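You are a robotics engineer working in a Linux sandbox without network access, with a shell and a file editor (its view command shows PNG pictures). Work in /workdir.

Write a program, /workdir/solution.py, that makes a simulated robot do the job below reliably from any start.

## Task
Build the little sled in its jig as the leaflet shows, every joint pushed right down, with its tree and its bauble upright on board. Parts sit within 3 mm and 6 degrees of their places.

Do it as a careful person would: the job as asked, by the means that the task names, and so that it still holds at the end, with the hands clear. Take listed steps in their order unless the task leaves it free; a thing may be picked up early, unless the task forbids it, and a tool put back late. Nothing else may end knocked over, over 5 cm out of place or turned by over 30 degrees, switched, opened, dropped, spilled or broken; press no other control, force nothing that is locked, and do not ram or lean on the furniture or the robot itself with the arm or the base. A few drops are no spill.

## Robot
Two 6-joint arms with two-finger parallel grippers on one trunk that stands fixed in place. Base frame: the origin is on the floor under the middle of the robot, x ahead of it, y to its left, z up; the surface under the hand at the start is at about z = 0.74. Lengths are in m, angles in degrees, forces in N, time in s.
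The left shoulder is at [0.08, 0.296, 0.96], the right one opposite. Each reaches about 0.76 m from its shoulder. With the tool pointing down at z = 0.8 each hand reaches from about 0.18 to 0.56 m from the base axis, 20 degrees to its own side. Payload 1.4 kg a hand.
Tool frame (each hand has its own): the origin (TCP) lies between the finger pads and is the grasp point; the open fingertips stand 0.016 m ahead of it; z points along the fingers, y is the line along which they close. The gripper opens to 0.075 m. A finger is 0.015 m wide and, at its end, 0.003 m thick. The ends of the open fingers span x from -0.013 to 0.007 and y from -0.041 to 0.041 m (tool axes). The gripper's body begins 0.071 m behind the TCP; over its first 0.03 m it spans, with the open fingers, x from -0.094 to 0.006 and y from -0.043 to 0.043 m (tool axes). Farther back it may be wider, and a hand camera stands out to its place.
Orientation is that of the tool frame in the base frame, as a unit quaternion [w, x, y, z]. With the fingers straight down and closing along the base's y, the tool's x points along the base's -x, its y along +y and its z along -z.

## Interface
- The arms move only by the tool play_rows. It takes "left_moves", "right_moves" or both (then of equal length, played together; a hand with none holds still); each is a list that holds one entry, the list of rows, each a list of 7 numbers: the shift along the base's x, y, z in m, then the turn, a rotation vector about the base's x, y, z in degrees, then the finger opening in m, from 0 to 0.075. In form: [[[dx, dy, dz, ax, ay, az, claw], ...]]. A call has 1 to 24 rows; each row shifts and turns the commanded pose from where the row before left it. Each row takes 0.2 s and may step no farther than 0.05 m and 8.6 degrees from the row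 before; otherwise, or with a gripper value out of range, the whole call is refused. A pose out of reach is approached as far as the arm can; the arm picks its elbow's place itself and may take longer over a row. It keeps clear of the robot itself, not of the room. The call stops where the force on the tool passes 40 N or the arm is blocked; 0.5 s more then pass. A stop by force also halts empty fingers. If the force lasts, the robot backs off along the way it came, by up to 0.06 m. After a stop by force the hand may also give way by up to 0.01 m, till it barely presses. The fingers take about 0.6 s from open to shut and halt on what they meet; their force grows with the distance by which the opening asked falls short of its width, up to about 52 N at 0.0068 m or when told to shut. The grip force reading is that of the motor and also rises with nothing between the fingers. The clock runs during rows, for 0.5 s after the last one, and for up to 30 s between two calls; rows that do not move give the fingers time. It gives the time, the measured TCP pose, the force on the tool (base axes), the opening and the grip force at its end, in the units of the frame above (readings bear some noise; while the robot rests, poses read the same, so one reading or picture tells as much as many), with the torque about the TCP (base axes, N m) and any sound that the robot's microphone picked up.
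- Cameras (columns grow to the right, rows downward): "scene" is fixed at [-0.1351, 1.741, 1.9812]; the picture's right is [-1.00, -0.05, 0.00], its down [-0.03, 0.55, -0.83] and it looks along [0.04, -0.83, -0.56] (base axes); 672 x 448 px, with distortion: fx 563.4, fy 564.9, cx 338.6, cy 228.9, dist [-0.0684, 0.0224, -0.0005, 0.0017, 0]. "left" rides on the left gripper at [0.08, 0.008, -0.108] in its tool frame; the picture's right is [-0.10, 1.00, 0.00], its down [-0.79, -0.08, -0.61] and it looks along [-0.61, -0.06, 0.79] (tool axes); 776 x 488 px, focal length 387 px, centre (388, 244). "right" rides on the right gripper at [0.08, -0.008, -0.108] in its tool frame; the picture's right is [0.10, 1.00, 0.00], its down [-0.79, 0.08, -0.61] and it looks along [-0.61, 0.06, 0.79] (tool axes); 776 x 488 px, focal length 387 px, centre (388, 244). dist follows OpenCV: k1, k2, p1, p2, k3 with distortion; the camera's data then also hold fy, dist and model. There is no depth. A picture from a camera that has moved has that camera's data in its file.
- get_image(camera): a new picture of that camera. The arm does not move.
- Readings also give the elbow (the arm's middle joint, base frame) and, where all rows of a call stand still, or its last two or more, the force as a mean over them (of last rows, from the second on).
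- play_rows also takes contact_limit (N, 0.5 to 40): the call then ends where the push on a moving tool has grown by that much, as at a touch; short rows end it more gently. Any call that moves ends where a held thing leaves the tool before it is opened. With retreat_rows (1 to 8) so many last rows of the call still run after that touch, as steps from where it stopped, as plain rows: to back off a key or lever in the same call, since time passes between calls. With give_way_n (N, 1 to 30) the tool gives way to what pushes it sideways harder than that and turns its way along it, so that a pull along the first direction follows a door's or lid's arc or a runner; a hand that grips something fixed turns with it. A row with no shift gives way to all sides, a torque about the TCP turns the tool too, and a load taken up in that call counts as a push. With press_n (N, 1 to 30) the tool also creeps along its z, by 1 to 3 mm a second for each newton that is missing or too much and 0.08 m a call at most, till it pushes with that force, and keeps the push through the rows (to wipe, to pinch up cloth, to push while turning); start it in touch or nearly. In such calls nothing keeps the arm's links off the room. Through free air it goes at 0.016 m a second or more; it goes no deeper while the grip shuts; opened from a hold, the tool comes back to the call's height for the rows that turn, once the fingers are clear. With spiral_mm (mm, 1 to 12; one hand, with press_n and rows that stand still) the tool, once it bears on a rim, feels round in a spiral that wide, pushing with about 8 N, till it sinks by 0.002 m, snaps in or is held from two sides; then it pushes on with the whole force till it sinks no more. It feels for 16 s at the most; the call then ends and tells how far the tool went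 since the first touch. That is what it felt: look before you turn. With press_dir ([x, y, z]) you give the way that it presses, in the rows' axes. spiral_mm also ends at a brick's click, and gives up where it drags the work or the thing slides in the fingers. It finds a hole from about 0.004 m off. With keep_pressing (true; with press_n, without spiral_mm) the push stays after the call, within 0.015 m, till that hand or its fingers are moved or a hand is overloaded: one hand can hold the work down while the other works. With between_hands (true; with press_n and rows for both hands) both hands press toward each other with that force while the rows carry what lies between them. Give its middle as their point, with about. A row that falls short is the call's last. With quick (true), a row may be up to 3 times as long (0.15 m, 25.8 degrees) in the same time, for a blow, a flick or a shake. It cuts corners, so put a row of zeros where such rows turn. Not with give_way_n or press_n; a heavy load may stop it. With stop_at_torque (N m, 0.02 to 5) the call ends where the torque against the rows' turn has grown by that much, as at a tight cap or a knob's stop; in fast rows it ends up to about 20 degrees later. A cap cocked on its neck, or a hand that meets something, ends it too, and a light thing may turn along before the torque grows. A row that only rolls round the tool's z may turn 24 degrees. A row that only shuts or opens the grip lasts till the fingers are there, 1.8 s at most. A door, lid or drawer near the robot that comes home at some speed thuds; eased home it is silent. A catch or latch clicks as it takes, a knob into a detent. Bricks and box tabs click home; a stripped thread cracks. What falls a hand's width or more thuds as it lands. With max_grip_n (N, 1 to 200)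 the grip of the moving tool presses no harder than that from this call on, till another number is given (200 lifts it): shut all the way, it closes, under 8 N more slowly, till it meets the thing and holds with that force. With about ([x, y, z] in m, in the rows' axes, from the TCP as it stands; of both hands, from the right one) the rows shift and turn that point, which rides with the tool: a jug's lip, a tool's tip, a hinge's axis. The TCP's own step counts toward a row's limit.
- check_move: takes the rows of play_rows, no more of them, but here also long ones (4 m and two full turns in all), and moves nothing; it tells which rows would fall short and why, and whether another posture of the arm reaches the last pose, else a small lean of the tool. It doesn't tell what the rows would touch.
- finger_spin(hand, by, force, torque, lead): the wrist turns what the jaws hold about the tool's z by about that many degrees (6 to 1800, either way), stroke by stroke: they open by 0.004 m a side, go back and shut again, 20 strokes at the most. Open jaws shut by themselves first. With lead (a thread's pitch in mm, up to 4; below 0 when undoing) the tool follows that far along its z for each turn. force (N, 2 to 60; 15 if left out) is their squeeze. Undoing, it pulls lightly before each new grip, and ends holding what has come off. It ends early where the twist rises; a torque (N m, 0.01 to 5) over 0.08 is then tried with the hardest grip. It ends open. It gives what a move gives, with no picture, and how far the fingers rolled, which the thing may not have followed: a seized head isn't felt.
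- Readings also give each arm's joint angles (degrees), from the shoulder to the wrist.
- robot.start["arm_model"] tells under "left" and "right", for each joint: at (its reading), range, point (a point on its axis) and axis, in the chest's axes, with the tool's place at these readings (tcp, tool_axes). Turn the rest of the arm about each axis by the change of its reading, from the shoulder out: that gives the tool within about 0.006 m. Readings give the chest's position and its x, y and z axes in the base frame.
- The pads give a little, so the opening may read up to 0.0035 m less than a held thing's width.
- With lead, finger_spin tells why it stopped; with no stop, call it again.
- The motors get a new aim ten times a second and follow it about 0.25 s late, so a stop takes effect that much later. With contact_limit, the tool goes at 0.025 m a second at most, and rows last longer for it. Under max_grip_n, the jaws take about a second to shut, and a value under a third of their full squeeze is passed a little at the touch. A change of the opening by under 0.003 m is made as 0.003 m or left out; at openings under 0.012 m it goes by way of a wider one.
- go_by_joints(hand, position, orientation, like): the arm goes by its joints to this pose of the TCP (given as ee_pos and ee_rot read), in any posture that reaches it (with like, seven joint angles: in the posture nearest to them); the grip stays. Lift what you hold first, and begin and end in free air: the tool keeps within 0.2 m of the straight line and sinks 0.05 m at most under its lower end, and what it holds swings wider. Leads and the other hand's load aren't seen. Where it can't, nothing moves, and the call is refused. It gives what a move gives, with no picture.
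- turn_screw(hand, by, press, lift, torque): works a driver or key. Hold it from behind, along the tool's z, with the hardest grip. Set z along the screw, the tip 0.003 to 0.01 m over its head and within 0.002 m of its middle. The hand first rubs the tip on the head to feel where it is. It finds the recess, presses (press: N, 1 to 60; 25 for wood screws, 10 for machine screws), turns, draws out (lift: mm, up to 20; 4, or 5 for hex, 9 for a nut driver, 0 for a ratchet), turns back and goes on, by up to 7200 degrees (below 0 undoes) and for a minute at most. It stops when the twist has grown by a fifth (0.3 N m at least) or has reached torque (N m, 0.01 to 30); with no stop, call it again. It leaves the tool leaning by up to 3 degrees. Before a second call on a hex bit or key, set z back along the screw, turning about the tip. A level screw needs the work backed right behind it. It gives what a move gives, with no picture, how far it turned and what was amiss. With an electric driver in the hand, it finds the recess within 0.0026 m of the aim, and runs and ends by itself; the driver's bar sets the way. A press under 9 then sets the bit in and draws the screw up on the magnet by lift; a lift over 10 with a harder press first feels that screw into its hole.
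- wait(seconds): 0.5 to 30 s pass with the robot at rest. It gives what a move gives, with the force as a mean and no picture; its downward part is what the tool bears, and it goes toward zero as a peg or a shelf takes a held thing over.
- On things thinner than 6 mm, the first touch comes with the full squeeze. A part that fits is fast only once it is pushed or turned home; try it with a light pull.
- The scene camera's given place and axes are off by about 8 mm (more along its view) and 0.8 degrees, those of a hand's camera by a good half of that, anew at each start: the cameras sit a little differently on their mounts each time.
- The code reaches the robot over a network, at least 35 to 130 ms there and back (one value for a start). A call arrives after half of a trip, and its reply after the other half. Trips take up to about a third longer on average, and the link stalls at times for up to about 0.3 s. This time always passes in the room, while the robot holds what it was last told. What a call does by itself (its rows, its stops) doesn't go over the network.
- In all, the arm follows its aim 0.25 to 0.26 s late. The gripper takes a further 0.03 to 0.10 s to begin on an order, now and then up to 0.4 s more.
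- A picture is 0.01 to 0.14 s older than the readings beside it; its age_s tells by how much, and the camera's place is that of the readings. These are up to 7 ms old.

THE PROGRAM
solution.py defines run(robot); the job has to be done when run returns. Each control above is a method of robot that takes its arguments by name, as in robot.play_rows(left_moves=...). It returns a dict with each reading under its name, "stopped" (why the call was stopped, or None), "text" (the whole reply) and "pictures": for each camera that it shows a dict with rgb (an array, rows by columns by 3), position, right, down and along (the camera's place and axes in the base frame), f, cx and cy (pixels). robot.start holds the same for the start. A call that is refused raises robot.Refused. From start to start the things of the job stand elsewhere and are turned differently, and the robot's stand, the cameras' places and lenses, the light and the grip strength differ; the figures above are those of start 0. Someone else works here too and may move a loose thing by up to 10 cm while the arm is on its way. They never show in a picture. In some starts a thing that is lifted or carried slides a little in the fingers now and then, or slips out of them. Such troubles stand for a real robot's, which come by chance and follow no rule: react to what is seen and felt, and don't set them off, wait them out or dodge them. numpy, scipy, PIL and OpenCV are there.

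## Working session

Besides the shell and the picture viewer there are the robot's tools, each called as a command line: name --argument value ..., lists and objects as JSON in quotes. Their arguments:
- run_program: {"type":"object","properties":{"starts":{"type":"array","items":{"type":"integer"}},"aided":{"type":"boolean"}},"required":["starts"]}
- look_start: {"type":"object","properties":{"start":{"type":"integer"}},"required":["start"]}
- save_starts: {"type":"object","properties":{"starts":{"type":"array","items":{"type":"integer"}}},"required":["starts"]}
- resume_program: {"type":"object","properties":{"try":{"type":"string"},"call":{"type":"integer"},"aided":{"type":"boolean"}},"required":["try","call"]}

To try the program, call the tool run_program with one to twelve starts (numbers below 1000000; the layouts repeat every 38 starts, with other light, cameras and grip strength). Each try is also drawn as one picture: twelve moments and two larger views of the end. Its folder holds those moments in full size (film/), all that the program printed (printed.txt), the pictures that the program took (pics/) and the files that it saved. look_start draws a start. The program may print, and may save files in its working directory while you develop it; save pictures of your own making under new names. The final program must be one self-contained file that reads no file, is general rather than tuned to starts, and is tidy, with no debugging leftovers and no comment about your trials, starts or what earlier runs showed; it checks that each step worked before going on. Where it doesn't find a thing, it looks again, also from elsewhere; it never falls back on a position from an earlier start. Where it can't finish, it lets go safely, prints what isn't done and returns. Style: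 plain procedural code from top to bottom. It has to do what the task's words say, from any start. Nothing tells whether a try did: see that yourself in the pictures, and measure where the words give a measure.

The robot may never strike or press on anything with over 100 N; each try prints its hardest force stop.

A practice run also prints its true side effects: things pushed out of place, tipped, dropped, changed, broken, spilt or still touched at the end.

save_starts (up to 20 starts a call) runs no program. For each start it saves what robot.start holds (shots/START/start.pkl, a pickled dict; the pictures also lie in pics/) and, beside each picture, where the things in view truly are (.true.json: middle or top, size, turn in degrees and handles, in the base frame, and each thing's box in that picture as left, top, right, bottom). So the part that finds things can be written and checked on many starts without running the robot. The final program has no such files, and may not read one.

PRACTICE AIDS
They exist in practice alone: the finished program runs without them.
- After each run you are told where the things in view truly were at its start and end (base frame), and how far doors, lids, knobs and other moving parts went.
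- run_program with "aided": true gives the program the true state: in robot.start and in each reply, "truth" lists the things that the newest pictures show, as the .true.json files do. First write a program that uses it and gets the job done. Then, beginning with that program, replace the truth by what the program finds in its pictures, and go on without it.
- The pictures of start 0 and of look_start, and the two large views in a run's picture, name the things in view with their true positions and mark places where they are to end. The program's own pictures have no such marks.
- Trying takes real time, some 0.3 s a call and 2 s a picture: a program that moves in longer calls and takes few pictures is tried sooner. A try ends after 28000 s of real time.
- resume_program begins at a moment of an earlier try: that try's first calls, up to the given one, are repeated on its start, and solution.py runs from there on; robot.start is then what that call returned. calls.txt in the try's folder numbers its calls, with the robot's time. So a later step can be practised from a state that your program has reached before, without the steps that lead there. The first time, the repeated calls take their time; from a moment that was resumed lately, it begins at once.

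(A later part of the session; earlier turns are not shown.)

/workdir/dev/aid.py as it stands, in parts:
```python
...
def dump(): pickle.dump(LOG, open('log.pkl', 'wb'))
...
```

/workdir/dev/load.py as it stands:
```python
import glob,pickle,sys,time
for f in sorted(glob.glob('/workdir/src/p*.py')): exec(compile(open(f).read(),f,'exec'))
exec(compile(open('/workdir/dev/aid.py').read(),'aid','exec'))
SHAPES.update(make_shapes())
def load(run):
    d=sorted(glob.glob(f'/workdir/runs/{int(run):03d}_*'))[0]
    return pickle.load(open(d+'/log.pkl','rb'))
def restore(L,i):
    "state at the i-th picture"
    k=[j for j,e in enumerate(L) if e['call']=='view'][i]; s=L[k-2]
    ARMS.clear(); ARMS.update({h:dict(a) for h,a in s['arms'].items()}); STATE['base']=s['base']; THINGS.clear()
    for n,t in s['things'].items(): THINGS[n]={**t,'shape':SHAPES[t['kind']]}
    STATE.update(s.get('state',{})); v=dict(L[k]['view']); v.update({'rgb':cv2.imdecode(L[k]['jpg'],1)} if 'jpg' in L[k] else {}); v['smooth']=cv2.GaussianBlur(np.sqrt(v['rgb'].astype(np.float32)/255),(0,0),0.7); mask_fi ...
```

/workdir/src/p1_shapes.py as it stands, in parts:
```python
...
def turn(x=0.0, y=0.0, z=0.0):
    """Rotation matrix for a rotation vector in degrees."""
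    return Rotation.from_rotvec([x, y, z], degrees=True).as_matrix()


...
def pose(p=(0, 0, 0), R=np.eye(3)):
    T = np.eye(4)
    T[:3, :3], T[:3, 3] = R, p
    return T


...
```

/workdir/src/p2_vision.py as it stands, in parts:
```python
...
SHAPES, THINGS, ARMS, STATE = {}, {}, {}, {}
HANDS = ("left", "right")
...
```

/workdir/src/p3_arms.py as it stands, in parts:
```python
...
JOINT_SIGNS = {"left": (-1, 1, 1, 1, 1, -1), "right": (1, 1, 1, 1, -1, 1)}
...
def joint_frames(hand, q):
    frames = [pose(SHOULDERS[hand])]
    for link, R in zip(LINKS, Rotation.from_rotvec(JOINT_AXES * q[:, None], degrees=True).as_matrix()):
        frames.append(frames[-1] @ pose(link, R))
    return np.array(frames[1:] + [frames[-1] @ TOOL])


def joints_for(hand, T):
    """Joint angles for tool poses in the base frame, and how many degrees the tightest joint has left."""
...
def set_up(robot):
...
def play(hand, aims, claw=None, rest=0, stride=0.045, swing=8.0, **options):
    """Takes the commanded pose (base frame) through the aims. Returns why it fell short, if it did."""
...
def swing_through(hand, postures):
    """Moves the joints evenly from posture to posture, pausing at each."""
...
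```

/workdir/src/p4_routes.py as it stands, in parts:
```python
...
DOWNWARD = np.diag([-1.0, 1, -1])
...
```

```bash
cd /workdir; cat runs/015_start3/printed.txt
```

```text
leaflet 0.95 rack 0.71/13s orna 0.99/14s wide 0.89/16s narr 0.88/2s narr 0.86/2s slat 0.91/0s runn 0.85/0s runn 0.82/0s back 0.90/0s bear 0.82/0s bear 0.80/15s tow  0.80/2s baub 0.54/1s tree 0.85/5s 
 118.0161144733429
runner 2 plan ('left', True, np.float64(1.5), np.float64(0.008), array([ 50., -40.,  48.,   0., -20.,   0.]))
   pick runner 2 0.77/289 [-0.4 -0.4 -0.1  0.   0.   0.1] [ 0.2  0.9 47.4 -0.   0.1 -0.3]
   pick runner 2 0.75/301 [-0.5 -0.5  0.  -0.2  0.   0.1] [ 0.3  0.6 16.5  0.3  0.1  0.2]
   pick runner 2 0.68/313 [-0.7 -0.4  0.1 -0.   0.1  0.1] [-0.8 -0.5  0.1  0.   0.1 -0.1]
   width 0.0072 58.1
   over runner 2 0.90/760 slid [-0.3 -0.2 -0.  -0.   0.  -0.2] miss [-1.4 -2.2 16.5 -0.4  0.2 -0.3]
   over runner 2 0.88/757 slid [-0.  -0.3 -0.   0.2  0.  -0.2] miss [ 1.2  2.1 -0.3 -0.2  0.1  0.2]
   over runner 2 0.91/758 slid [-0.   0.3  0.1 -0.1 -0.1  0.2] miss [ 0.4  1.2  0.3  0.2 -0.2  0.1]
   over runner 2 0.91/756 slid [-0.   0.1 -0.1 -0.1 -0.1  0. ] miss [-0.8  0.3 -2.3  0.  -0.1 -0.2]
   over runner 2 0.90/757 slid [ 0.1  0.   0.1 -0.1 -0.1  0. ] miss [ 1.8 -1.4  0.4 -0.2 -0.7 -0. ]
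      down [-0.3 -1.   7.8 -0.2 -0.1  0. ]
      down [-0.1 -1.3  7.3 -0.2 -0.1 -0.2]
      F 2 [0. 0.] [ 0.1 -0.5  7.3 -0.1  0.1 -0.1] [-2.   0.6  2.3] 
      F 3 [-0.   0.3] [ 0.7  1.   7.3 -0.2 -0.  -0.1] [ 1.9 -2.   3.9] 
      F 3 [-0.2 -0.1] [-0.4 -1.   7.2 -0.1 -0.1 -0.1] [ 0.7 -1.2  2.6] 
      F 3 [0.1 0.1] [ 0.8  0.7  7.1 -0.   0.  -0. ] [-4.5  2.2  3.3] 
      F 3 [-0.3 -0.1] [ 0.  -0.7  7.4 -0.2 -0.2 -0.2] [ 1.8 -1.4  3.6] 
      F 3 [-0.3  0.5] [ 0.7  1.2  7.3  0.  -0.2 -0.1] [-0.3 -0.2  3.6] 
      F 3 [-0.4 -0.2] [ 0.1 -1.3  7.1 -0.  -0.1 -0.2] [-2.2  1.1  3.2] 
      F 3 [0.  0.1] [ 1.6  0.4  6.   0.  -0.1 -0.1] [-2.3  0.2  1.4] 
      F 3 [-0.8  0. ] [-3.1 -0.3  0.6 -0.1  0.4 -0. ] [ 2.5 -1.2  1.6] 
      F 5 [-0.1  0.1] [-2.4 -0.1 -0.4 -0.   0.3  0.1] [-0.6  0.7  3.9] 
      F 6 [0.4 0.1] [-1.8  0.7 -0.5 -0.   0.3  0.1] [ 0.9 -1.4  6.4] 
   in True [-0.4  0.   0.4 -0.1  0.2 -0.1]
END {'runner 2': [-3.1, 0.3, 0.3, -0.2, 0.2, -0.3]}
t 210 calls 111
runner 1 plan ('left', True, np.float64(1.2), np.float64(0.008), array([ 51.,  40.,  48.,   0., -10.,   0.]))
   pick runner 1 0.75/309 [-0.2  0.3  0.1  0.1  0.1 -0.4] [ 1.  -0.7 50.2  0.2 -0.8  0.8]
   pick runner 1 0.72/314 [-0.1 -0.3  0.1 -0.2  0.2 -0.1] [ 1.2  0.2 17.8  0.2 -0.2 -0.1]
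   pick runner 1 0.70/308 [-0.1 -0.2  0.2 -0.3  0.1 -0.1] [ 2.6 -0.6  1.3  0.1 -0.3  0. ]
   width 0.0072 58.1
   over runner 1 0.87/723 slid [-2.4 -0.3  5.   0.5 -4.8 -0.1] miss [ 2.7  1.2 10.8 -0.4 -4.4 -0. ]
   over runner 1 0.82/737 slid [ 0.  -0.2  0.   0.   0.  -0.1] miss [ 0.8  1.  -2.   0.1 -0.1  0.6]
   over runner 1 0.85/738 slid [-0.   0.2  0.2 -0.1 -0.1  0.2] miss [-1.4  1.  -2.1  0.4  0.2 -0.4]
   over runner 1 0.86/740 slid [ 0.   0.1  0.  -0.2 -0.   0. ] miss [ 0.6 -2.1 -2.5 -0.1 -0.3 -0.2]
   over runner 1 0.84/739 slid [ 0.2 -0.1  0.   0.  -0.1 -0. ] miss [ 3.3  0.6 -1.4 -0.1 -0.6  0.2]
      down [-0.7 -0.8  7.4  0.2  0.  -0.3]
      F 2 [0. 0.] [-0.5  0.3  7.   0.2  0.  -0.1] [-4.1  1.2  1.5] 
      F 3 [0.1 0.2] [ 0.3  1.5  7.1  0.2 -0.1 -0. ] [0.6 0.  2.6] 
      F 3 [ 0.  -0.4] [-0.7 -0.9  7.1  0.  -0.1 -0.1] [-1.1  1.4  2.5] 
      F 3 [ 0.4 -0.2] [ 1.6  1.1  6.6  0.1 -0.3  0.1] [-7.3  1.9  3.1] 
      F 3 [-0.2 -0.4] [-1.6 -1.9 -0.2 -0.   0.1 -0.1] [-3.5  1.7 -0.2] 
      F 5 [ 0.1 -0. ] [-0.1  0.6 -1.2  0.1 -0.   0.1] [ 0.6 -0.4  6.9] 
      F 6 [ 0.2 -0.1] [-0.3  0.2 -1.5  0.  -0.1 -0. ] [ 3.4 -1.3  6.8] 
   in True [-0.3  0.2  0.3 -0.   0.2 -0.1]
END {'runner 2': [-3.3, 0.1, 0.6, 0.1, 0.3, -0.1], 'runner 1': [-2.8, 0.2, 0.2, -0.1, 0.2, -0.2]}
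t 280 calls 188
bearer 1 plan ('left', True, np.float64(2.8), np.float64(0.008), array([52.,  1., 67., -4.,  4., 90.]))
   pick bearer 1 0.67/244 [-0.7 -0.5  0.5 -0.4  0.5  0.1] [ 1.9 -5.7 48.8  0.1 -1.4 -0.3]
   pick bearer 1 0.68/202 [-1.  -0.7  0.8 -0.4  0.8 -0.2] [ 1.1  0.8 15.8 -0.  -0.5  0.2]
   pick bearer 1 0.62/195 [-1.1 -0.7  0.8 -0.4  1.  -0.5] [-2.4 -1.  -0.8  0.2  0.2  0.3]
   width 0.0072 58.1
   over bearer 1 0.90/249 slid [-2.3  0.1 -0.6 -0.3 -0.8 -0.2] miss [-0.7  0.5 20.6  0.6 -0.1 -0.2]
   over bearer 1 0.92/272 slid [ 0.   0.  -0.2 -0.   0.1  0. ] miss [ 1.5  1.   0.9 -0.2 -0.1  0. ]
   over bearer 1 0.90/268 slid [-0.  0. -0. -0. -0. -0.] miss [-3.1  1.1 -4.   0.4  0.4 -0.1]
   over bearer 1 0.91/271 slid [-0.   0.   0.1 -0.   0.  -0. ] miss [-1.3  0.7 -2.  -0.   0.1  0.1]
   over bearer 1 0.91/274 slid [ 0.  0. -0. -0. -0.  0.] miss [ 1.7 -0.2  1.1  0.2 -0.4 -0.1]
      down [ 0.1  1.4 15.7 -0.2  0.2  0.1]
      down [-0.  -0.8 15.2 -0.2 -0.  -0. ]
      F 2 [0. 0.] [-0.4 -0.3 15.1 -0.1 -0.1  0.2] [-1.3  0.1  0.7] 
      F 4 [0.1 0.3] [ 0.8  1.5 14.9 -0.2 -0.1  0.1] [ 4.1 -1.2  4. ] 
      F 5 [-0.1 -0.3] [-0.7 -0.8 13.6 -0.1 -0.1 -0. ] [-0.   0.1  4.2] 
      F 6 [ 0.3 -0.1] [ 0.   0.3 13.1  0.3 -0.1  0.1] [-0.4 -0.2  6.3] 
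      F 8 [-0.  -0.1] [-0.9  0.4 11.6  0.2 -0.3  0.1] [-0.9  2.2  7.6] 
      F 10 [0.2 0.2] [-0.2  2.   8.8  0.4 -0.1  0.2] [-0.9 -0.6  8. ] 
      F 11 [ 0.3 -0.7] [-1.3 -0.2  4.9  0.5  0.2 -0. ] [-4.1  2.5  8.8] 
      F 14 [ 0.5 -0.6] [-1.1  2.4 -2.7  0.6  0.6  0.2] [-0.5  0.3 13.3] 
      F 18 [ 0.7 -1.1] [-1.2  1.9 -3.4  0.6  0.1  0.1] [-0.3  0.5 17.8] 
      F 23 [ 1.  -1.5] [-1.6  2.  -5.   0.9  0.   0.1] [-1.1  0.6 22.1] 
      F 26 [ 1.3 -1.9] [-3.   1.8 -7.4  1.   0.2 -0. ] [ 0.1  0.8 26.8] 
   in True [ 0.2 -0.   0.2 -0.  -0.2  0.1]
END {'runner 2': [-0.9, -0.2, 0.0, -2.0, -0.0, 0.0], 'runner 1': [-0.8, -0.0, 0.0, -1.6, 0.0, 0.0], 'bearer 1': [-0.7, 1.1, 0.3, -0.0, -0.0, -0.2]}
t 368 calls 271
bearer 2 plan ('left', True, np.float64(1.1), np.float64(0.008), array([-52.,  -0.,  59.,   0.,   0., -90.]))
   pick bearer 2 0.81/244 [ 0.4 -0.   0.2 -0.1 -0.6 -0.1] [ 0.4  1.1 46.1  0.5  0.5 -0. ]
   pick bearer 2 0.84/252 [ 0.3 -0.   0.2  0.1 -0.6 -0. ] [ 0.6  0.3 15.  -0.3  0.   0.1]
   pick bearer 2 0.79/253 [ 0.1 -0.1  0.2  0.2 -0.4 -0. ] [ 0.7 -0.6  1.1 -0.2 -0.4  0.1]
   width 0.0072 58.2
   over bearer 2 0.83/217 slid [-0.6 -0.  -0.2 -0.1 -0.1  0.1] miss [ 1.1  1.4 18.2  0.3 -0.2 -0.1]
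   over bearer 2 0.84/215 slid [-0.  0. -0. -0. -0. -0.] miss [-0.1 -0.  -1.1  0.2 -0.1 -0.2]
      down [-1.2 -0.3 16.5  0.2 -0.  -0.1]
      down [-0.6 -2.1 14.1 -0.2 -0.2 -0.3]
      down [ 0.1 -2.4 13.4 -0.1 -0.1 -0.3]
      F 2 [0. 0.] [-0.2 -1.8 13.2 -0.3  0.  -0.2] [-1.5  0.3  0.9] 
      F 4 [0.  0.6] [ 0.2 -1.4 13.2 -0.4 -0.2 -0.1] [ 2.4 -2.4  2.9] 
      F 5 [-0.   0.6] [-0.2 -1.9 12.4 -0.3  0.  -0.1] [-1.3 -0.5  3.2] 
      F 6 [0.3 1. ] [ 0.2 -1.7 12.1 -0.3  0.   0. ] [-1.7 -0.8  6.4] 
      F 8 [-0.   1.4] [-0.3 -3.6 10.5 -0.7 -0.2  0. ] [ 2.  -2.7  7.4] 
      F 10 [0.1 2.5] [-0.4 -2.6 10.  -0.4 -0.1  0. ] [-0.2 -3.1  9.4] 
      F 11 [0.1 1.7] [-0.6 -3.8  9.8 -0.5 -0.1  0. ] [-0.8 -1.3 10. ] 
      F 12 [0.7 2.6] [-0.  -3.4  9.2 -0.4 -0.   0. ] [-0.7 -3.5 11.5] 
      F 12 [0.2 2.9] [-0.9 -3.3  9.6 -0.6 -0.6 -0.1] [ 1.6 -4.1 11.7] 
      F 12 [0.8 3.3] [-0.2 -2.7  9.3 -0.3 -0.2  0. ] [-2.  -4.  11.9] 
      F 12 [0.4 2.3] [-0.4 -3.9  9.3 -0.5 -0.3 -0.1] [ 0.8 -4.3 12.7] 
      F 12 [0.9 2.8] [ 0.1 -3.7  8.9 -0.2  0.  -0.1] [-0.4 -3.1 12. ] 
      F 12 [0.5 3.6] [-1.  -2.5  9.2 -0.3 -0.4 -0.1] [-1.8 -3.1 10.8] 
      F 12 [0.7 2.6] [-0.1 -3.5  9.4 -0.4 -0.3 -0.1] [ 0.5 -5.3 11.1] 
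   in False [-0.5 -1.4 10.4 -0.3 -0.4  0.3]
END {'runner 2': [-0.8, 0.2, 0.2, 3.7, -0.0, 0.0], 'runner 1': [0.1, -0.4, -0.2, 1.3, -0.1, 0.2], 'bearer 1': [2.1, 1.0, 0.4, 3.1, 0.6, -1.5], 'bearer 2': [-1.3, -2.7, 11.2, 3.2, 0.6, -0.1]}
t 455 calls 332
wide slat plan ('left', True, np.float64(3.0), np.float64(0.032), array([ -4.,   0.,  72.,  -0., -25.,   0.]))
   pick wide slat 0.91/283 [-0.4 -0.   0.7 -0.1  0.3  0. ] [ 0.4  3.2 41.7  0.8  0.   0.1]
   pick wide slat 0.92/300 [-0.8 -0.7  0.9 -0.2  0.2  0.2] [ 0.3 -1.1 15.6 -0.3 -0.  -0.2]
   pick wide slat 0.96/292 [-0.7 -1.9  0.8 -0.2  0.1 -0.2] [ 1.4 -5.9  8.  -1.5 -0.6  0.1]
   width 0.0308 58.0
   over wide slat 0.90/565 slid [-2.1 -0.  -0.4 -0.5 -0.2  0.3] miss [ 2.2 -1.2 19.8  0.5 -0.2  1.8]
   over wide slat 0.91/585 slid [-0.1  0.  -0.1  0.2  2.1 -0.1] miss [ 1.2 -0.7  5.8 -1.   1.6  0.4]
   over wide slat 0.92/588 slid [-0.  -0.   0.   0.1  0.1 -0.1] miss [ 1.4 -1.2  6.4 -0.7 -0.1  0. ]
   over wide slat 0.92/587 slid [ 0.   0.  -0.   0.   0.1 -0. ] miss [ 1.6 -1.2  6.4 -0.7 -0.4 -0. ]
   over wide slat 0.93/587 slid [-0.  -0.   0.   0.   0.1 -0. ] miss [ 1.8 -1.3  6.  -0.3 -0.5 -0. ]
      down [ 2.  -0.3 18.3 -0.4 -0.5  0.2]
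      F 2 [0. 0.] [ 1.1 -0.5 18.9 -0.2 -0.4  0.3] [-0.   0.1  2.3] 
      F 4 [-0.2  0.3] [ 0.6  1.1 18.2 -0.1  0.1  0.2] [1.3 0.6 3.2] 
      F 5 [-0.3 -0.2] [-1.2 -0.7 17.8 -0.2  0.3  0.1] [-0.3  0.2  3.9] 
      F 6 [0.1 0. ] [-0.7  0.2 17.4 -0.2  0.4  0.2] [-1.   0.2  5.1] 
      F 6 [-0. -0.] [-1.5 -0.6 17.2 -0.3  0.4  0.2] [ 2.  -1.1  5.3] 
      F 6 [0.3 0.6] [-0.8  1.7 16.8 -0.2  0.3  0.4] [-0.4  0.3  5.9] 
      F 6 [ 0.5 -0.3] [-1.8 -0.9 16.8 -0.2  0.5  0.2] [-0.1  0.7  4.7] 
      F 6 [ 1.3 -0. ] [-0.6  0.9 16.2  0.2  0.7  0.6] [-4.5  2.7  6.8] 
      F 6 [ 0.9 -0.2] [-1.6 -1.5 16.6 -0.4  0.2  0.3] [0.1 0.1 6.4] 
      F 6 [1.6 0.4] [-0.   1.2 16.2  0.   0.5  0.6] [-1.1  1.   5.4] 
      F 6 [ 1.2 -0.2] [-1.4 -1.3 15.9 -0.1  0.3  0.4] [-1.7  2.2  5.9] 
      F 6 [ 1.9 -0.2] [-0.4 -0.2 16.2 -0.1  0.3  0.4] [-2.3  1.6  6.9] 
      F 6 [1.6 0.2] [-0.3  0.5 16.4 -0.1  0.2  0.5] [0.7 0.3 6.8] 
      F 6 [1.7 0. ] [-0.2  0.5 16.3 -0.1  0.3  0.5] [-1.8  0.6  6.1] 
   in False [ 0.5 -0.3 16.9 -0.1  0.5  0.5]
END {'runner 2': [-0.9, 0.5, 0.6, 4.6, 0.4, 0.2], 'runner 1': [-0.2, 0.4, 0.6, 5.4, 0.4, 0.3], 'bearer 1': [-1.1, -1.7, 7.6, 9.6, -0.7, -0.1], 'bearer 2': [0.4, -4.7, 7.3, 4.7, -3.3, 0.1], 'wide slat': [-2.1, -7.8, 18.4, -4.0, 3.7, -1.8]}
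t 591 calls 420
narrow slat 2 plan None
FIN
```

View /workdir/runs/015_start3/film.png

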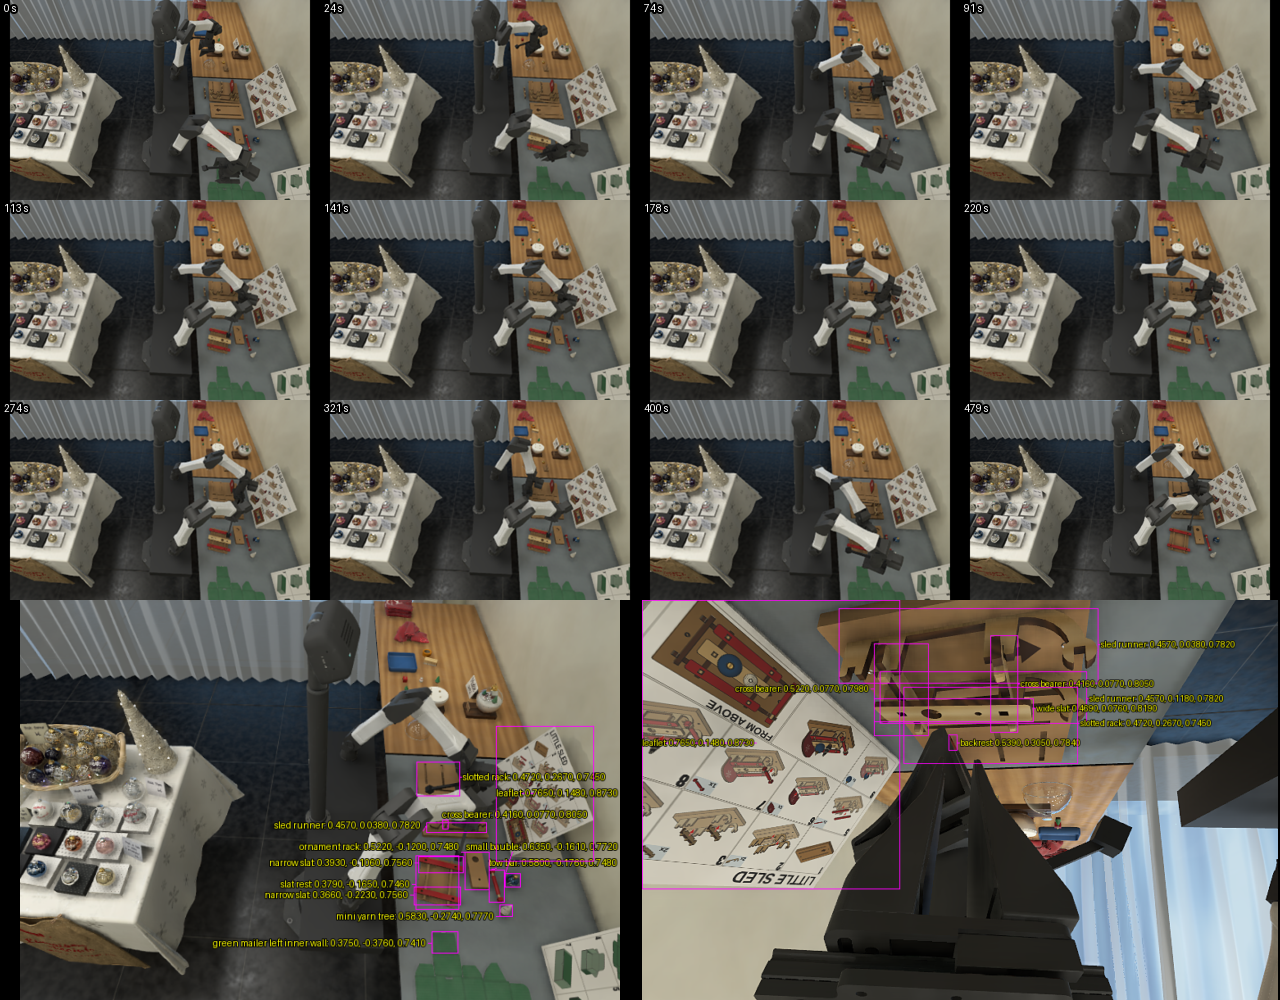

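View /workdir/runs/015_start3/bearer_2_over.jpg

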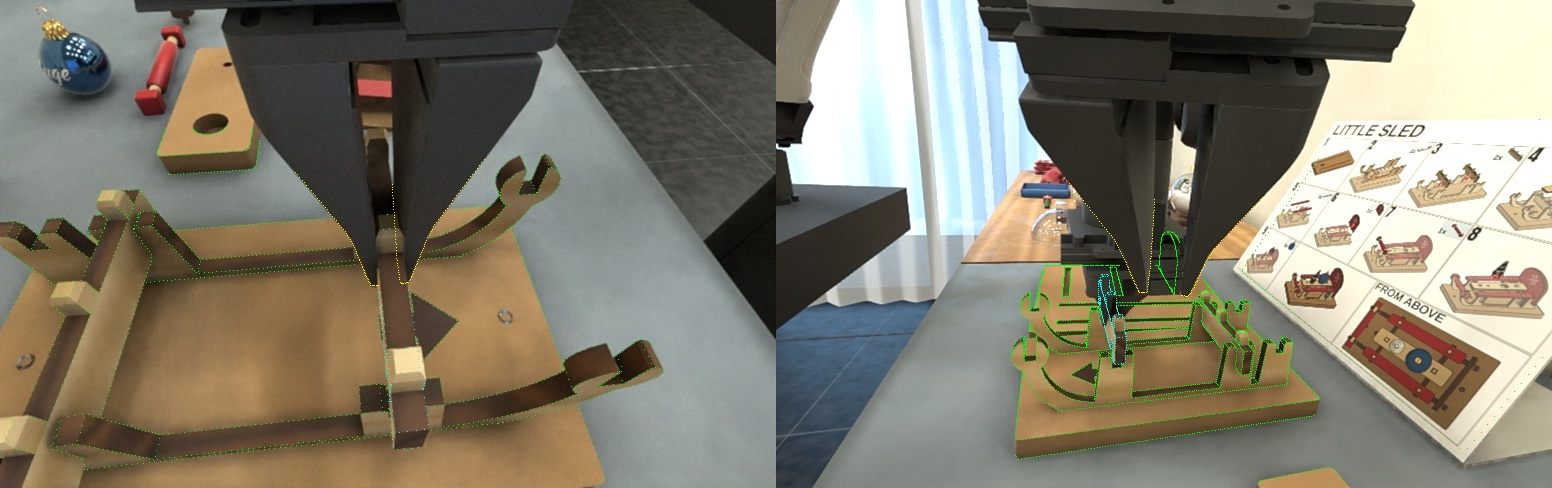

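View /workdir/runs/015_start3/bearer_2_in.jpg

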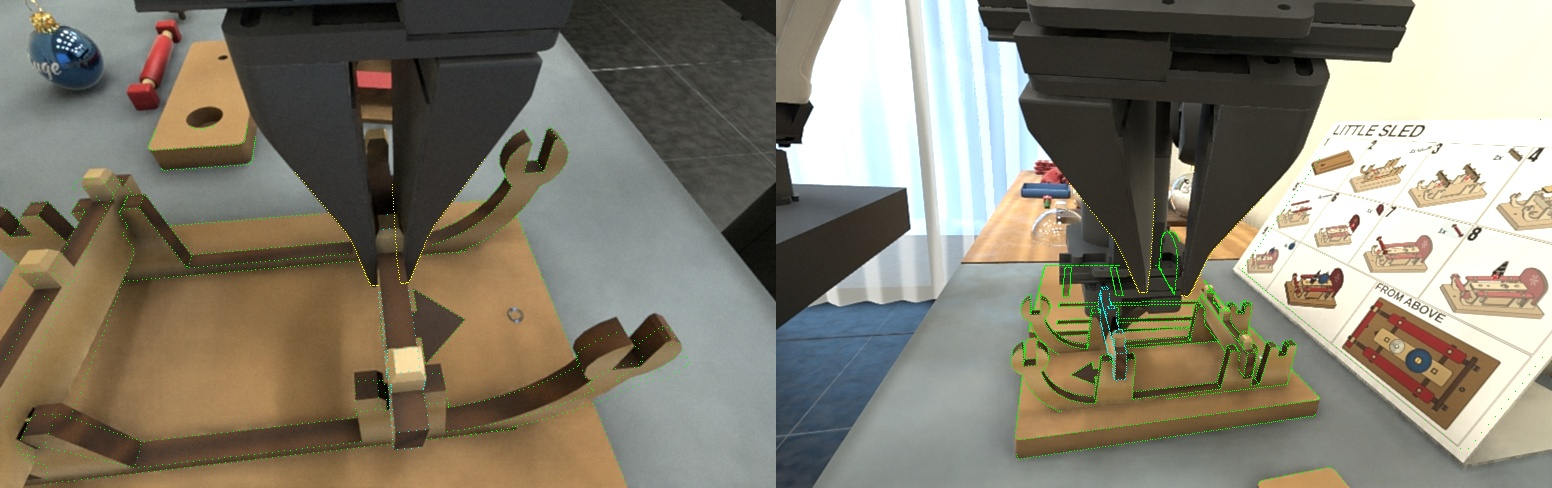

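```bash
cd /workdir; ls -l --time-style=full-iso runs | tail -14; cat > dev/fr.py <<'E'
exec(open('/workdir/dev/load.py').read())
def calls(L):
    aim={}; out=[]; last={}
    for e in L:
        if e['call']=='start':
            for h in HANDS:
                r=e['r']; q=(np.delete(r[h+'_joint angles'],2)-(0,0,90,0,90,0))*JOINT_SIGNS[h]
                aim[h]=pose(r[h+'_ee_pos'],joint_frames(h,q)[-1,:3,:3]); last[h]=q
        if e['call']=='snap':
            for h in HANDS: aim[h]=e['arms'][h]['aim'].copy()
        if e['call']=='play_rows':
            for h in HANDS:
                r=e['r']; q=(np.delete(r[h+'_joint angles'],2)-(0,0,90,0,90,0))*JOINT_SIGNS[h]
                q=joints_for(h,pose(r[h+'_ee_pos'],joint_frames(h,q)[-1,:3,:3]))[0]
                if h+'_moves' in e['kw']:
                    a0=joints_for(h,aim[h])[0]
                    for row in e['kw'][h+'_moves'][0]:
                        aim[h]=pose(aim[h][:3,3]+row[:3],turn(*row[3:6])@aim[h][:3,:3])
                    out.append(dict(n=e['n'],h=h,a0=a0,a=joints_for(h,aim[h])[0],q0=last[h],q=q,rows=len(e['kw'][h+'_moves'][0]),t=r['time_s'],f=r[h+'_contact_force']))
                last[h]=q
    return out
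if __name__=='__main__':
    C=calls(load(sys.argv[1]))
    for c in C:
        if int(sys.argv[2])<=c['n']<=int(sys.argv[3]):
            print(c['n'],c['h'][0],c['rows'],'da',(c['a']-c['a0']).round(2),'dq',(c['q']-c['q0']).round(2),'lead',(c['a']-c['q']).round(2))
E
python3 dev/fr.py 15 58 100
```

```text
drwxr-xr-x 4 agent agent 4096 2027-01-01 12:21:07.321391078 +0000 011_start11
drwxr-xr-x 4 agent agent 4096 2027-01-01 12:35:41.021432847 +0000 012_start11
drwxr-xr-x 4 agent agent 4096 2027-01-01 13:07:29.965524106 +0000 013_start11
drwxr-xr-x 4 agent agent 4096 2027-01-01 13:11:53.025536682 +0000 014_start0
drwxr-xr-x 4 agent agent 4096 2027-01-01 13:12:11.197537551 +0000 014_start10
drwxr-xr-x 4 agent agent 4096 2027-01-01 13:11:50.289536551 +0000 014_start13
drwxr-xr-x 4 agent agent 4096 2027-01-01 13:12:28.285538368 +0000 014_start14
drwxr-xr-x 4 agent agent 4096 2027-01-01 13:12:27.077538310 +0000 014_start19
drwxr-xr-x 4 agent agent 4096 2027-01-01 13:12:11.201537551 +0000 014_start25
drwxr-xr-x 4 agent agent 4096 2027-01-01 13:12:14.445537706 +0000 014_start3
drwxr-xr-x 4 agent agent 4096 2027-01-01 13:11:50.145536544 +0000 014_start31
drwxr-xr-x 4 agent agent 4096 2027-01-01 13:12:12.117537595 +0000 014_start34
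drwxr-xr-x 4 agent agent 4096 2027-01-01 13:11:43.777536240 +0000 014_start7
drwxr-xr-x 4 agent agent 4096 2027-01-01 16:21:24.066080289 +0000 015_start3
58 l 2 da [-0.54 -0.54  0.24 -0.17  0.   -0.24] dq [-0.27 -0.17  0.36 -0.39 -0.01 -0.27] lead [-0.21 -0.49  0.4  -0.21  0.23 -0.09]
59 l 2 da [ 0.54 -0.22 -0.78  0.71  0.    0.  ] dq [ 0.4  -0.23 -0.08  0.21 -0.    0.2 ] lead [-0.07 -0.49 -0.3   0.28  0.23 -0.29]
62 l 2 da [-0.58  0.85 -0.25  0.25  0.28 -0.  ] dq [-0.34  0.51 -0.96  0.75  0.48 -0.24] lead [-0.31 -0.15  0.41 -0.21  0.03 -0.05]
63 l 2 da [-0.04 -0.54  0.71 -0.55 -0.43 -0.  ] dq [-0.11 -0.34  1.04 -0.9  -0.3   0.19] lead [-0.23 -0.35  0.07  0.14 -0.11 -0.24]
64 l 2 da [ 0.58 -0.08 -0.68  0.54  0.4  -0.  ] dq [ 0.3   0.17 -0.57  0.72  0.33 -0.19] lead [ 0.04 -0.61 -0.03 -0.04 -0.04 -0.05]
65 l 2 da [-0.54 -0.25  0.54 -0.54 -0.4   0.  ] dq [-0.25 -0.36  0.33 -0.37 -0.52  0.05] lead [-0.25 -0.5   0.18 -0.21  0.08 -0.1 ]
66 l 2 da [ 0.    0.88 -0.54  0.54  0.4  -0.  ] dq [-0.15  0.02  0.08  0.01  0.41 -0.04] lead [-0.1   0.36 -0.43  0.32  0.07 -0.05]
69 l 2 da [-0.2   0.15 -0.19  0.06 -0.55  0.  ] dq [-0.09  0.45 -0.54  0.28 -0.6   0.11] lead [-0.22  0.05 -0.09  0.1   0.12 -0.16]
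70 l 2 da [ 0.54 -0.63  0.7  -0.59  0.4  -0.19] dq [ 0.31 -0.19  0.69 -0.6   0.3  -0.09] lead [ 0.02 -0.39 -0.07  0.11  0.23 -0.26]
71 l 2 da [-0.54 -0.12 -0.54  0.54  0.    0.  ] dq [-0.27 -0.28  0.33  0.04 -0.01 -0.27] lead [-0.26 -0.23 -0.94  0.61  0.24  0.01]
72 l 2 da [-0.    0.66 -0.54  0.34 -0.    0.4 ] dq [-0.    0.18 -0.93  0.75  0.    0.5 ] lead [-0.26  0.25 -0.55  0.2   0.24 -0.09]
73 l 2 da [ 0.    0.    1.08 -0.88 -0.   -0.4 ] dq [-0.03 -0.12  0.98 -1.06  0.01 -0.13] lead [-0.22  0.37 -0.46  0.38  0.23 -0.36]
76 l 2 da [ 0.55  0.16 -0.84  0.76 -0.    0.  ] dq [ 0.22  0.04 -0.06  0.12  0.09 -0.08] lead [ 0.1   0.49 -1.23  1.02  0.13 -0.28]
77 l 2 da [-0.54  0.12 -0.35  0.43 -0.47 -0.  ] dq [-0.31  0.53 -1.62  1.39 -0.1  -0.31] lead [-0.12  0.08  0.04  0.06 -0.24  0.03]
78 l 2 da [ 0.54 -0.76  1.08 -1.08 -0.    0.41] dq [ 0.3  -0.09  0.73 -0.84 -0.2   0.2 ] lead [ 0.12 -0.59  0.38 -0.18 -0.04  0.25]
79 l 2 da [-0.54 -0.32  0.11  0.54  0.4   0.  ] dq [-0.27 -0.25  0.15  0.5   0.09  0.32] lead [-0.15 -0.65  0.34 -0.14  0.27 -0.08]
80 l 2 da [ 0.54 -0.06 -0.65 -0.54  0.07 -0.4 ] dq [ 0.3  -0.41  0.4  -1.2   0.2  -0.3 ] lead [ 0.09 -0.31 -0.71  0.52  0.14 -0.18]
83 l 2 da [ 0.28  0.93 -0.52  0.85 -0.52  0.  ] dq [ 0.35  0.49 -1.22  1.42 -0.31 -0.05] lead [ 0.03  0.12 -0.02 -0.05 -0.07 -0.12]
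84 l 2 da [-0.54 -0.54  0.98 -0.79  0.4  -0.  ] dq [-0.32 -0.06  0.79 -0.73  0.21  0.08] lead [-0.19 -0.36  0.17 -0.11  0.13 -0.2 ]
85 l 2 da [ 0.54 -0.09 -0.54  0.54 -0.4  -0.  ] dq [ 0.34 -0.13 -0.49  0.53 -0.28  0.04] lead [ 0.02 -0.32  0.12 -0.09  0.01 -0.24]
86 l 2 da [-0.54  0.63  0.54 -0.54  0.4   0.  ] dq [-0.32  0.24  0.62 -0.57  0.38 -0.13] lead [-0.2   0.07  0.03 -0.06  0.03 -0.11]
87 l 2 da [ 0.54 -0.54 -0.54  0.54 -0.4   0.  ] dq [ 0.3  -0.14 -0.19  0.32 -0.4   0.1 ] lead [ 0.03 -0.33 -0.32  0.16  0.03 -0.22]
88 l 2 da [-0.57  0.82  0.89 -1.15  0.37  0.  ] dq [-0.28  0.21  0.17 -0.56  0.12 -0.28] lead [-0.26  0.28  0.41 -0.43  0.28  0.06]
89 l 2 da [ 0.   -0.    0.14 -0.16  0.08  0.47] dq [-0.07 -0.22  0.41 -0.39 -0.01  0.23] lead [-0.18  0.5   0.14 -0.2   0.37  0.3 ]
90 l 2 da [ 0.53  0.39 -0.48 -0.18  0.08  0.  ] dq [ 0.26  0.16 -0.25  0.2  -0.09  0.16] lead [ 0.09  0.73 -0.09 -0.58  0.54  0.13]
91 l 2 da [-0.54  0.23  0.54 -0.31  0.17 -0.  ] dq [-0.27 -0.02  0.13 -0.21 -0.01  0.03] lead [-0.19  0.99  0.32 -0.69  0.72  0.1 ]
92 l 2 da [ 0.27 -0.19 -0.09  0.96 -0.43 -0.17] dq [ 0.09  0.18 -0.38  0.4   0.   -0.01] lead [-0.01  0.62  0.61 -0.12  0.29 -0.05]
93 l 2 da [0.18 0.22 0.49 0.14 0.28 0.23] dq [ 0.17 -0.19  0.37 -0.3  -0.02  0.17] lead [0.01 1.03 0.73 0.31 0.59 0.02]
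94 l 2 da [-0.35  0.28 -0.58  0.13 -0.4  -0.36] dq [-0.27  0.01 -0.   -0.    0.12 -0.17] lead [-0.07  1.29  0.14  0.45  0.07 -0.17]
95 l 2 da [ 0.26  0.08 -0.2  -0.15  0.3   0.24] dq [ 0.22  0.21 -0.37  0.26 -0.01  0.12] lead [-0.02  1.17  0.32  0.04  0.37 -0.05]
96 l 2 da [-0.23 -0.42  0.99 -0.03 -0.31 -0.15] dq [-0.18 -0.38  0.71 -0.63 -0.01  0.02] lead [-0.06  1.12  0.6   0.64  0.07 -0.22]
97 l 2 da [ 0.41 -0.04  0.13  0.35  0.43  0.48] dq [ 0.17  0.02 -0.02  0.11  0.11  0.07] lead [0.17 1.07 0.76 0.88 0.39 0.18]
98 l 3 da [-0.61  0.55 -1.17  0.19 -0.59 -0.66] dq [-0.25  0.33 -0.61  0.37 -0.02 -0.15] lead [-0.18  1.29  0.19  0.7  -0.18 -0.33]
99 l 2 da [ 0.46  0.18 -0.38 -0.18  0.41  0.42] dq [ 0.22  0.25 -0.22 -0.02  0.02  0.13] lead [ 0.05  1.22  0.03  0.54  0.21 -0.04]
100 l 3 da [-0.39 -0.78  2.07 -0.04 -0.43 -0.22] dq [-0.21 -0.27  1.74 -1.09 -0.33 -0.31] lead [-0.13  0.71  0.36  1.58  0.1   0.05]
```

```bash
cd /workdir; cat build.py; cat > exp/e9.py <<'E'
def go(robot):
    set_up(robot); h='left'; arm=ARMS[h]; out=[]
    P=lambda q: joint_frames(h,q)[-1]
    def do(qs,tag,rest=0):
        play(h,[P(q) for q in qs],rest=rest); out.append((tag,qs[-1],arm['joints'].copy(),robot.n))
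    q0=joints_for(h,pose((0.45,0.15,0.93),turn(y=-12)@DOWNWARD))[0]
    swing_through(h,[q0]); print(q0)
    for j in range(5):
        for a in list(range(1,7))+list(range(5,-7,-1))+list(range(-5,1)):
            q=q0.copy(); q[j]+=0.2*a; do([q],'step%d'%j)
    rng=np.random.default_rng(1)
    for k in range(10):
        q=q0+rng.normal(0,0.7,6); do([q],'rand'); do([q],'again')
    for k,(A,n,hold) in enumerate([(1.0,23,1)]*5+[(1.0,11,2)]*5+[(2.0,23,1)]*5+[(0.7,7,3)]*5):
        q=q0+rng.normal(0,1,6)
        qs=[q+(-1)**i*A*(1-i/n)*np.array([0.5,1,-1,1,1,1]) for i in range(n) for _ in range(hold)]
        do(qs+[q],'dither%d'%(k//5))
    pickle.dump(out,open('out.pkl','wb'))
E
python3 build.py dev/aid.py exp/e9.py
```

```text
import sys,glob
parts=sorted(glob.glob('/workdir/src/p*.py'))
s=''.join(open(p).read() if i==0 else '\n'+open(p).read() for i,p in enumerate(parts))
for extra in sys.argv[1:]: s+='\n'+open(extra).read()
open('/workdir/solution.py','w').write(s)
compile(s,'solution.py','exec'); print(len(s.splitlines()),'lines')
1814 lines
```

run_program --starts '[3,11]'

```text
start 3: the program ran to its end; ended at 223 s after 161 calls; force stops 0; side effects: none; picture: runs/016_start3/film.png
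truly, at the start (base frame, m): sled runner middle [0.459, 0.228, 0.778], turned -94.0 degrees; sled runner middle [0.456, 0.183, 0.778], turned -94.0 degrees; cross bearer middle [0.313, 0.247, 0.756], turned 91.0 degrees; cross bearer middle [0.46, 0.31, 0.76], turned -94.0 degrees; backrest middle [0.539, 0.305, 0.784], turned -94.0 degrees; narrow slat middle [0.393, -0.106, 0.756], turned -103.0 degrees; narrow slat middle [0.366, -0.223, 0.756], turned -103.0 degrees; wide slat middle [0.379, -0.165, 0.756], turned -103.0 degrees; tow bar middle [0.58, -0.176, 0.748], turned 94.0 degrees; small bauble middle [0.635, -0.161, 0.772], turned 156.0 degrees; mini yarn tree middle [0.583, -0.274, 0.777], turned 8.0 degrees; green mailer left front ear middle [0.305, -0.463, 0.741], turned to -0.0 degrees (shut 90.0, open 0.0); green mailer left outer wall middle [0.375, -0.445, 0.741], turned to -0.0 degrees (shut 90.0, open 0.0); green mailer left wall top middle [0.375, -0.41, 0.741], turned to -0.0 degrees (shut 90.0, open 0.0); green mailer left inner wall middle [0.375, -0.376, 0.741], turned to -0.0 degrees (shut 90.0, open 0.0); green mailer front wall middle [0.303, -0.58, 0.741], turned to -0.0 degrees (shut 90.0, open 0.0)
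truly, at the end (base frame, m): sled runner middle [0.459, 0.228, 0.778], turned -94.0 degrees; sled runner middle [0.456, 0.183, 0.778], turned -94.0 degrees; cross bearer middle [0.313, 0.247, 0.756], turned 91.0 degrees; cross bearer middle [0.46, 0.31, 0.76], turned -94.0 degrees; backrest middle [0.539, 0.305, 0.784], turned -94.0 degrees; narrow slat middle [0.393, -0.106, 0.756], turned -103.0 degrees; narrow slat middle [0.366, -0.223, 0.756], turned -103.0 degrees; wide slat middle [0.379, -0.165, 0.756], turned -103.0 degrees; tow bar middle [0.58, -0.176, 0.748], turned 94.0 degrees; small bauble middle [0.635, -0.161, 0.772], turned 156.0 degrees; mini yarn tree middle [0.583, -0.274, 0.777], turned 8.0 degrees; green mailer left front ear middle [0.305, -0.463, 0.741], turned to -0.0 degrees (shut 90.0, open 0.0); slotted rack middle [0.472, 0.267, 0.745], turned -94.0 degrees; green mailer left outer wall middle [0.375, -0.445, 0.741], turned to -0.0 degrees (shut 90.0, open 0.0); green mailer left wall top middle [0.375, -0.41, 0.741], turned to -0.0 degrees (shut 90.0, open 0.0); green mailer left inner wall middle [0.375, -0.376, 0.741], turned to -0.0 degrees (shut 90.0, open 0.0)
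truly, parts that move: green mailer left front ear turns from 90 (shut) to 0 (open) degrees: -0 at the start, -0 to -0 on the way, -0 at the end; green mailer left outer wall turns from 90 (shut) to 0 (open) degrees: -0 at the start, -0 to -0 on the way, -0 at the end; green mailer left wall top turns from 90 (shut) to 0 (open) degrees: -0 at the start, -0 to -0 on the way, -0 at the end; green mailer left inner wall turns from 90 (shut) to 0 (open) degrees: -0 at the start, -0 to -0 on the way, -0 at the end; green mailer front wall turns from 90 (shut) to 0 (open) degrees: -0 at the start, -0 to -0 on the way, -0 at the end
[-20.62868131  31.84103949 -15.83545524  62.74354674   4.20064391 -20.2147382 ]

start 11: the program ran to its end; ended at 219 s after 161 calls; force stops 0; side effects: none; picture: runs/016_start11/film.png
truly, at the start (base frame, m): sled runner middle [0.398, 0.359, 0.778], turned -90.0 degrees; sled runner middle [0.398, 0.314, 0.778], turned -90.0 degrees; cross bearer middle [0.252, 0.269, 0.756], turned -176.0 degrees; cross bearer middle [0.393, 0.441, 0.76], turned -90.0 degrees; backrest middle [0.473, 0.441, 0.784], turned -90.0 degrees; narrow slat middle [0.292, 0.014, 0.756], turned -90.0 degrees; narrow slat middle [0.293, -0.106, 0.756], turned -90.0 degrees; wide slat middle [0.293, -0.046, 0.756], turned -90.0 degrees; tow bar middle [0.238, 0.117, 0.748], turned 160.0 degrees; small bauble middle [0.511, 0.065, 0.772], turned -128.0 degrees; mini yarn tree middle [0.512, -0.115, 0.777], turned -104.0 degrees; slat rest middle [0.293, -0.046, 0.746], turned -90.0 degrees; slotted rack middle [0.408, 0.399, 0.745], turned -90.0 degrees; ornament rack middle [0.438, 0.005, 0.748], turned -111.0 degrees; green mailer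 left inner wall middle [0.325, -0.276, 0.741], turned to -0.0 degrees (shut 90.0, open 0.0); leaflet middle [0.678, 0.201, 0.873], turned -94.0 degrees
truly, at the end (base frame, m): sled runner middle [0.398, 0.359, 0.778], turned -90.0 degrees; sled runner middle [0.398, 0.314, 0.778], turned -90.0 degrees; cross bearer middle [0.252, 0.269, 0.756], turned -176.0 degrees; cross bearer middle [0.393, 0.441, 0.76], turned -90.0 degrees; backrest middle [0.473, 0.441, 0.784], turned -90.0 degrees; narrow slat middle [0.292, 0.014, 0.756], turned -90.0 degrees; narrow slat middle [0.293, -0.106, 0.756], turned -90.0 degrees; wide slat middle [0.293, -0.046, 0.756], turned -90.0 degrees; tow bar middle [0.238, 0.117, 0.748], turned 160.0 degrees; small bauble middle [0.511, 0.065, 0.772], turned -128.0 degrees; mini yarn tree middle [0.512, -0.115, 0.777], turned -104.0 degrees; slat rest middle [0.293, -0.046, 0.746], turned -90.0 degrees; ornament rack middle [0.438, 0.005, 0.748], turned -111.0 degrees; leaflet middle [0.678, 0.201, 0.873], turned -94.0 degrees; slotted rack middle [0.408, 0.399, 0.745], turned -90.0 degrees; green mailer left inner wall middle [0.325, -0.276, 0.741], turned to -0.0 degrees (shut 90.0, open 0.0)
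truly, parts that move: green mailer left inner wall turns from 90 (shut) to 0 (open) degrees: -0 at the start, -0 to -0 on the way, -0 at the end
[-20.62868131  31.84103949 -15.83545524  62.74354674   4.20064391 -20.2147382 ]
```

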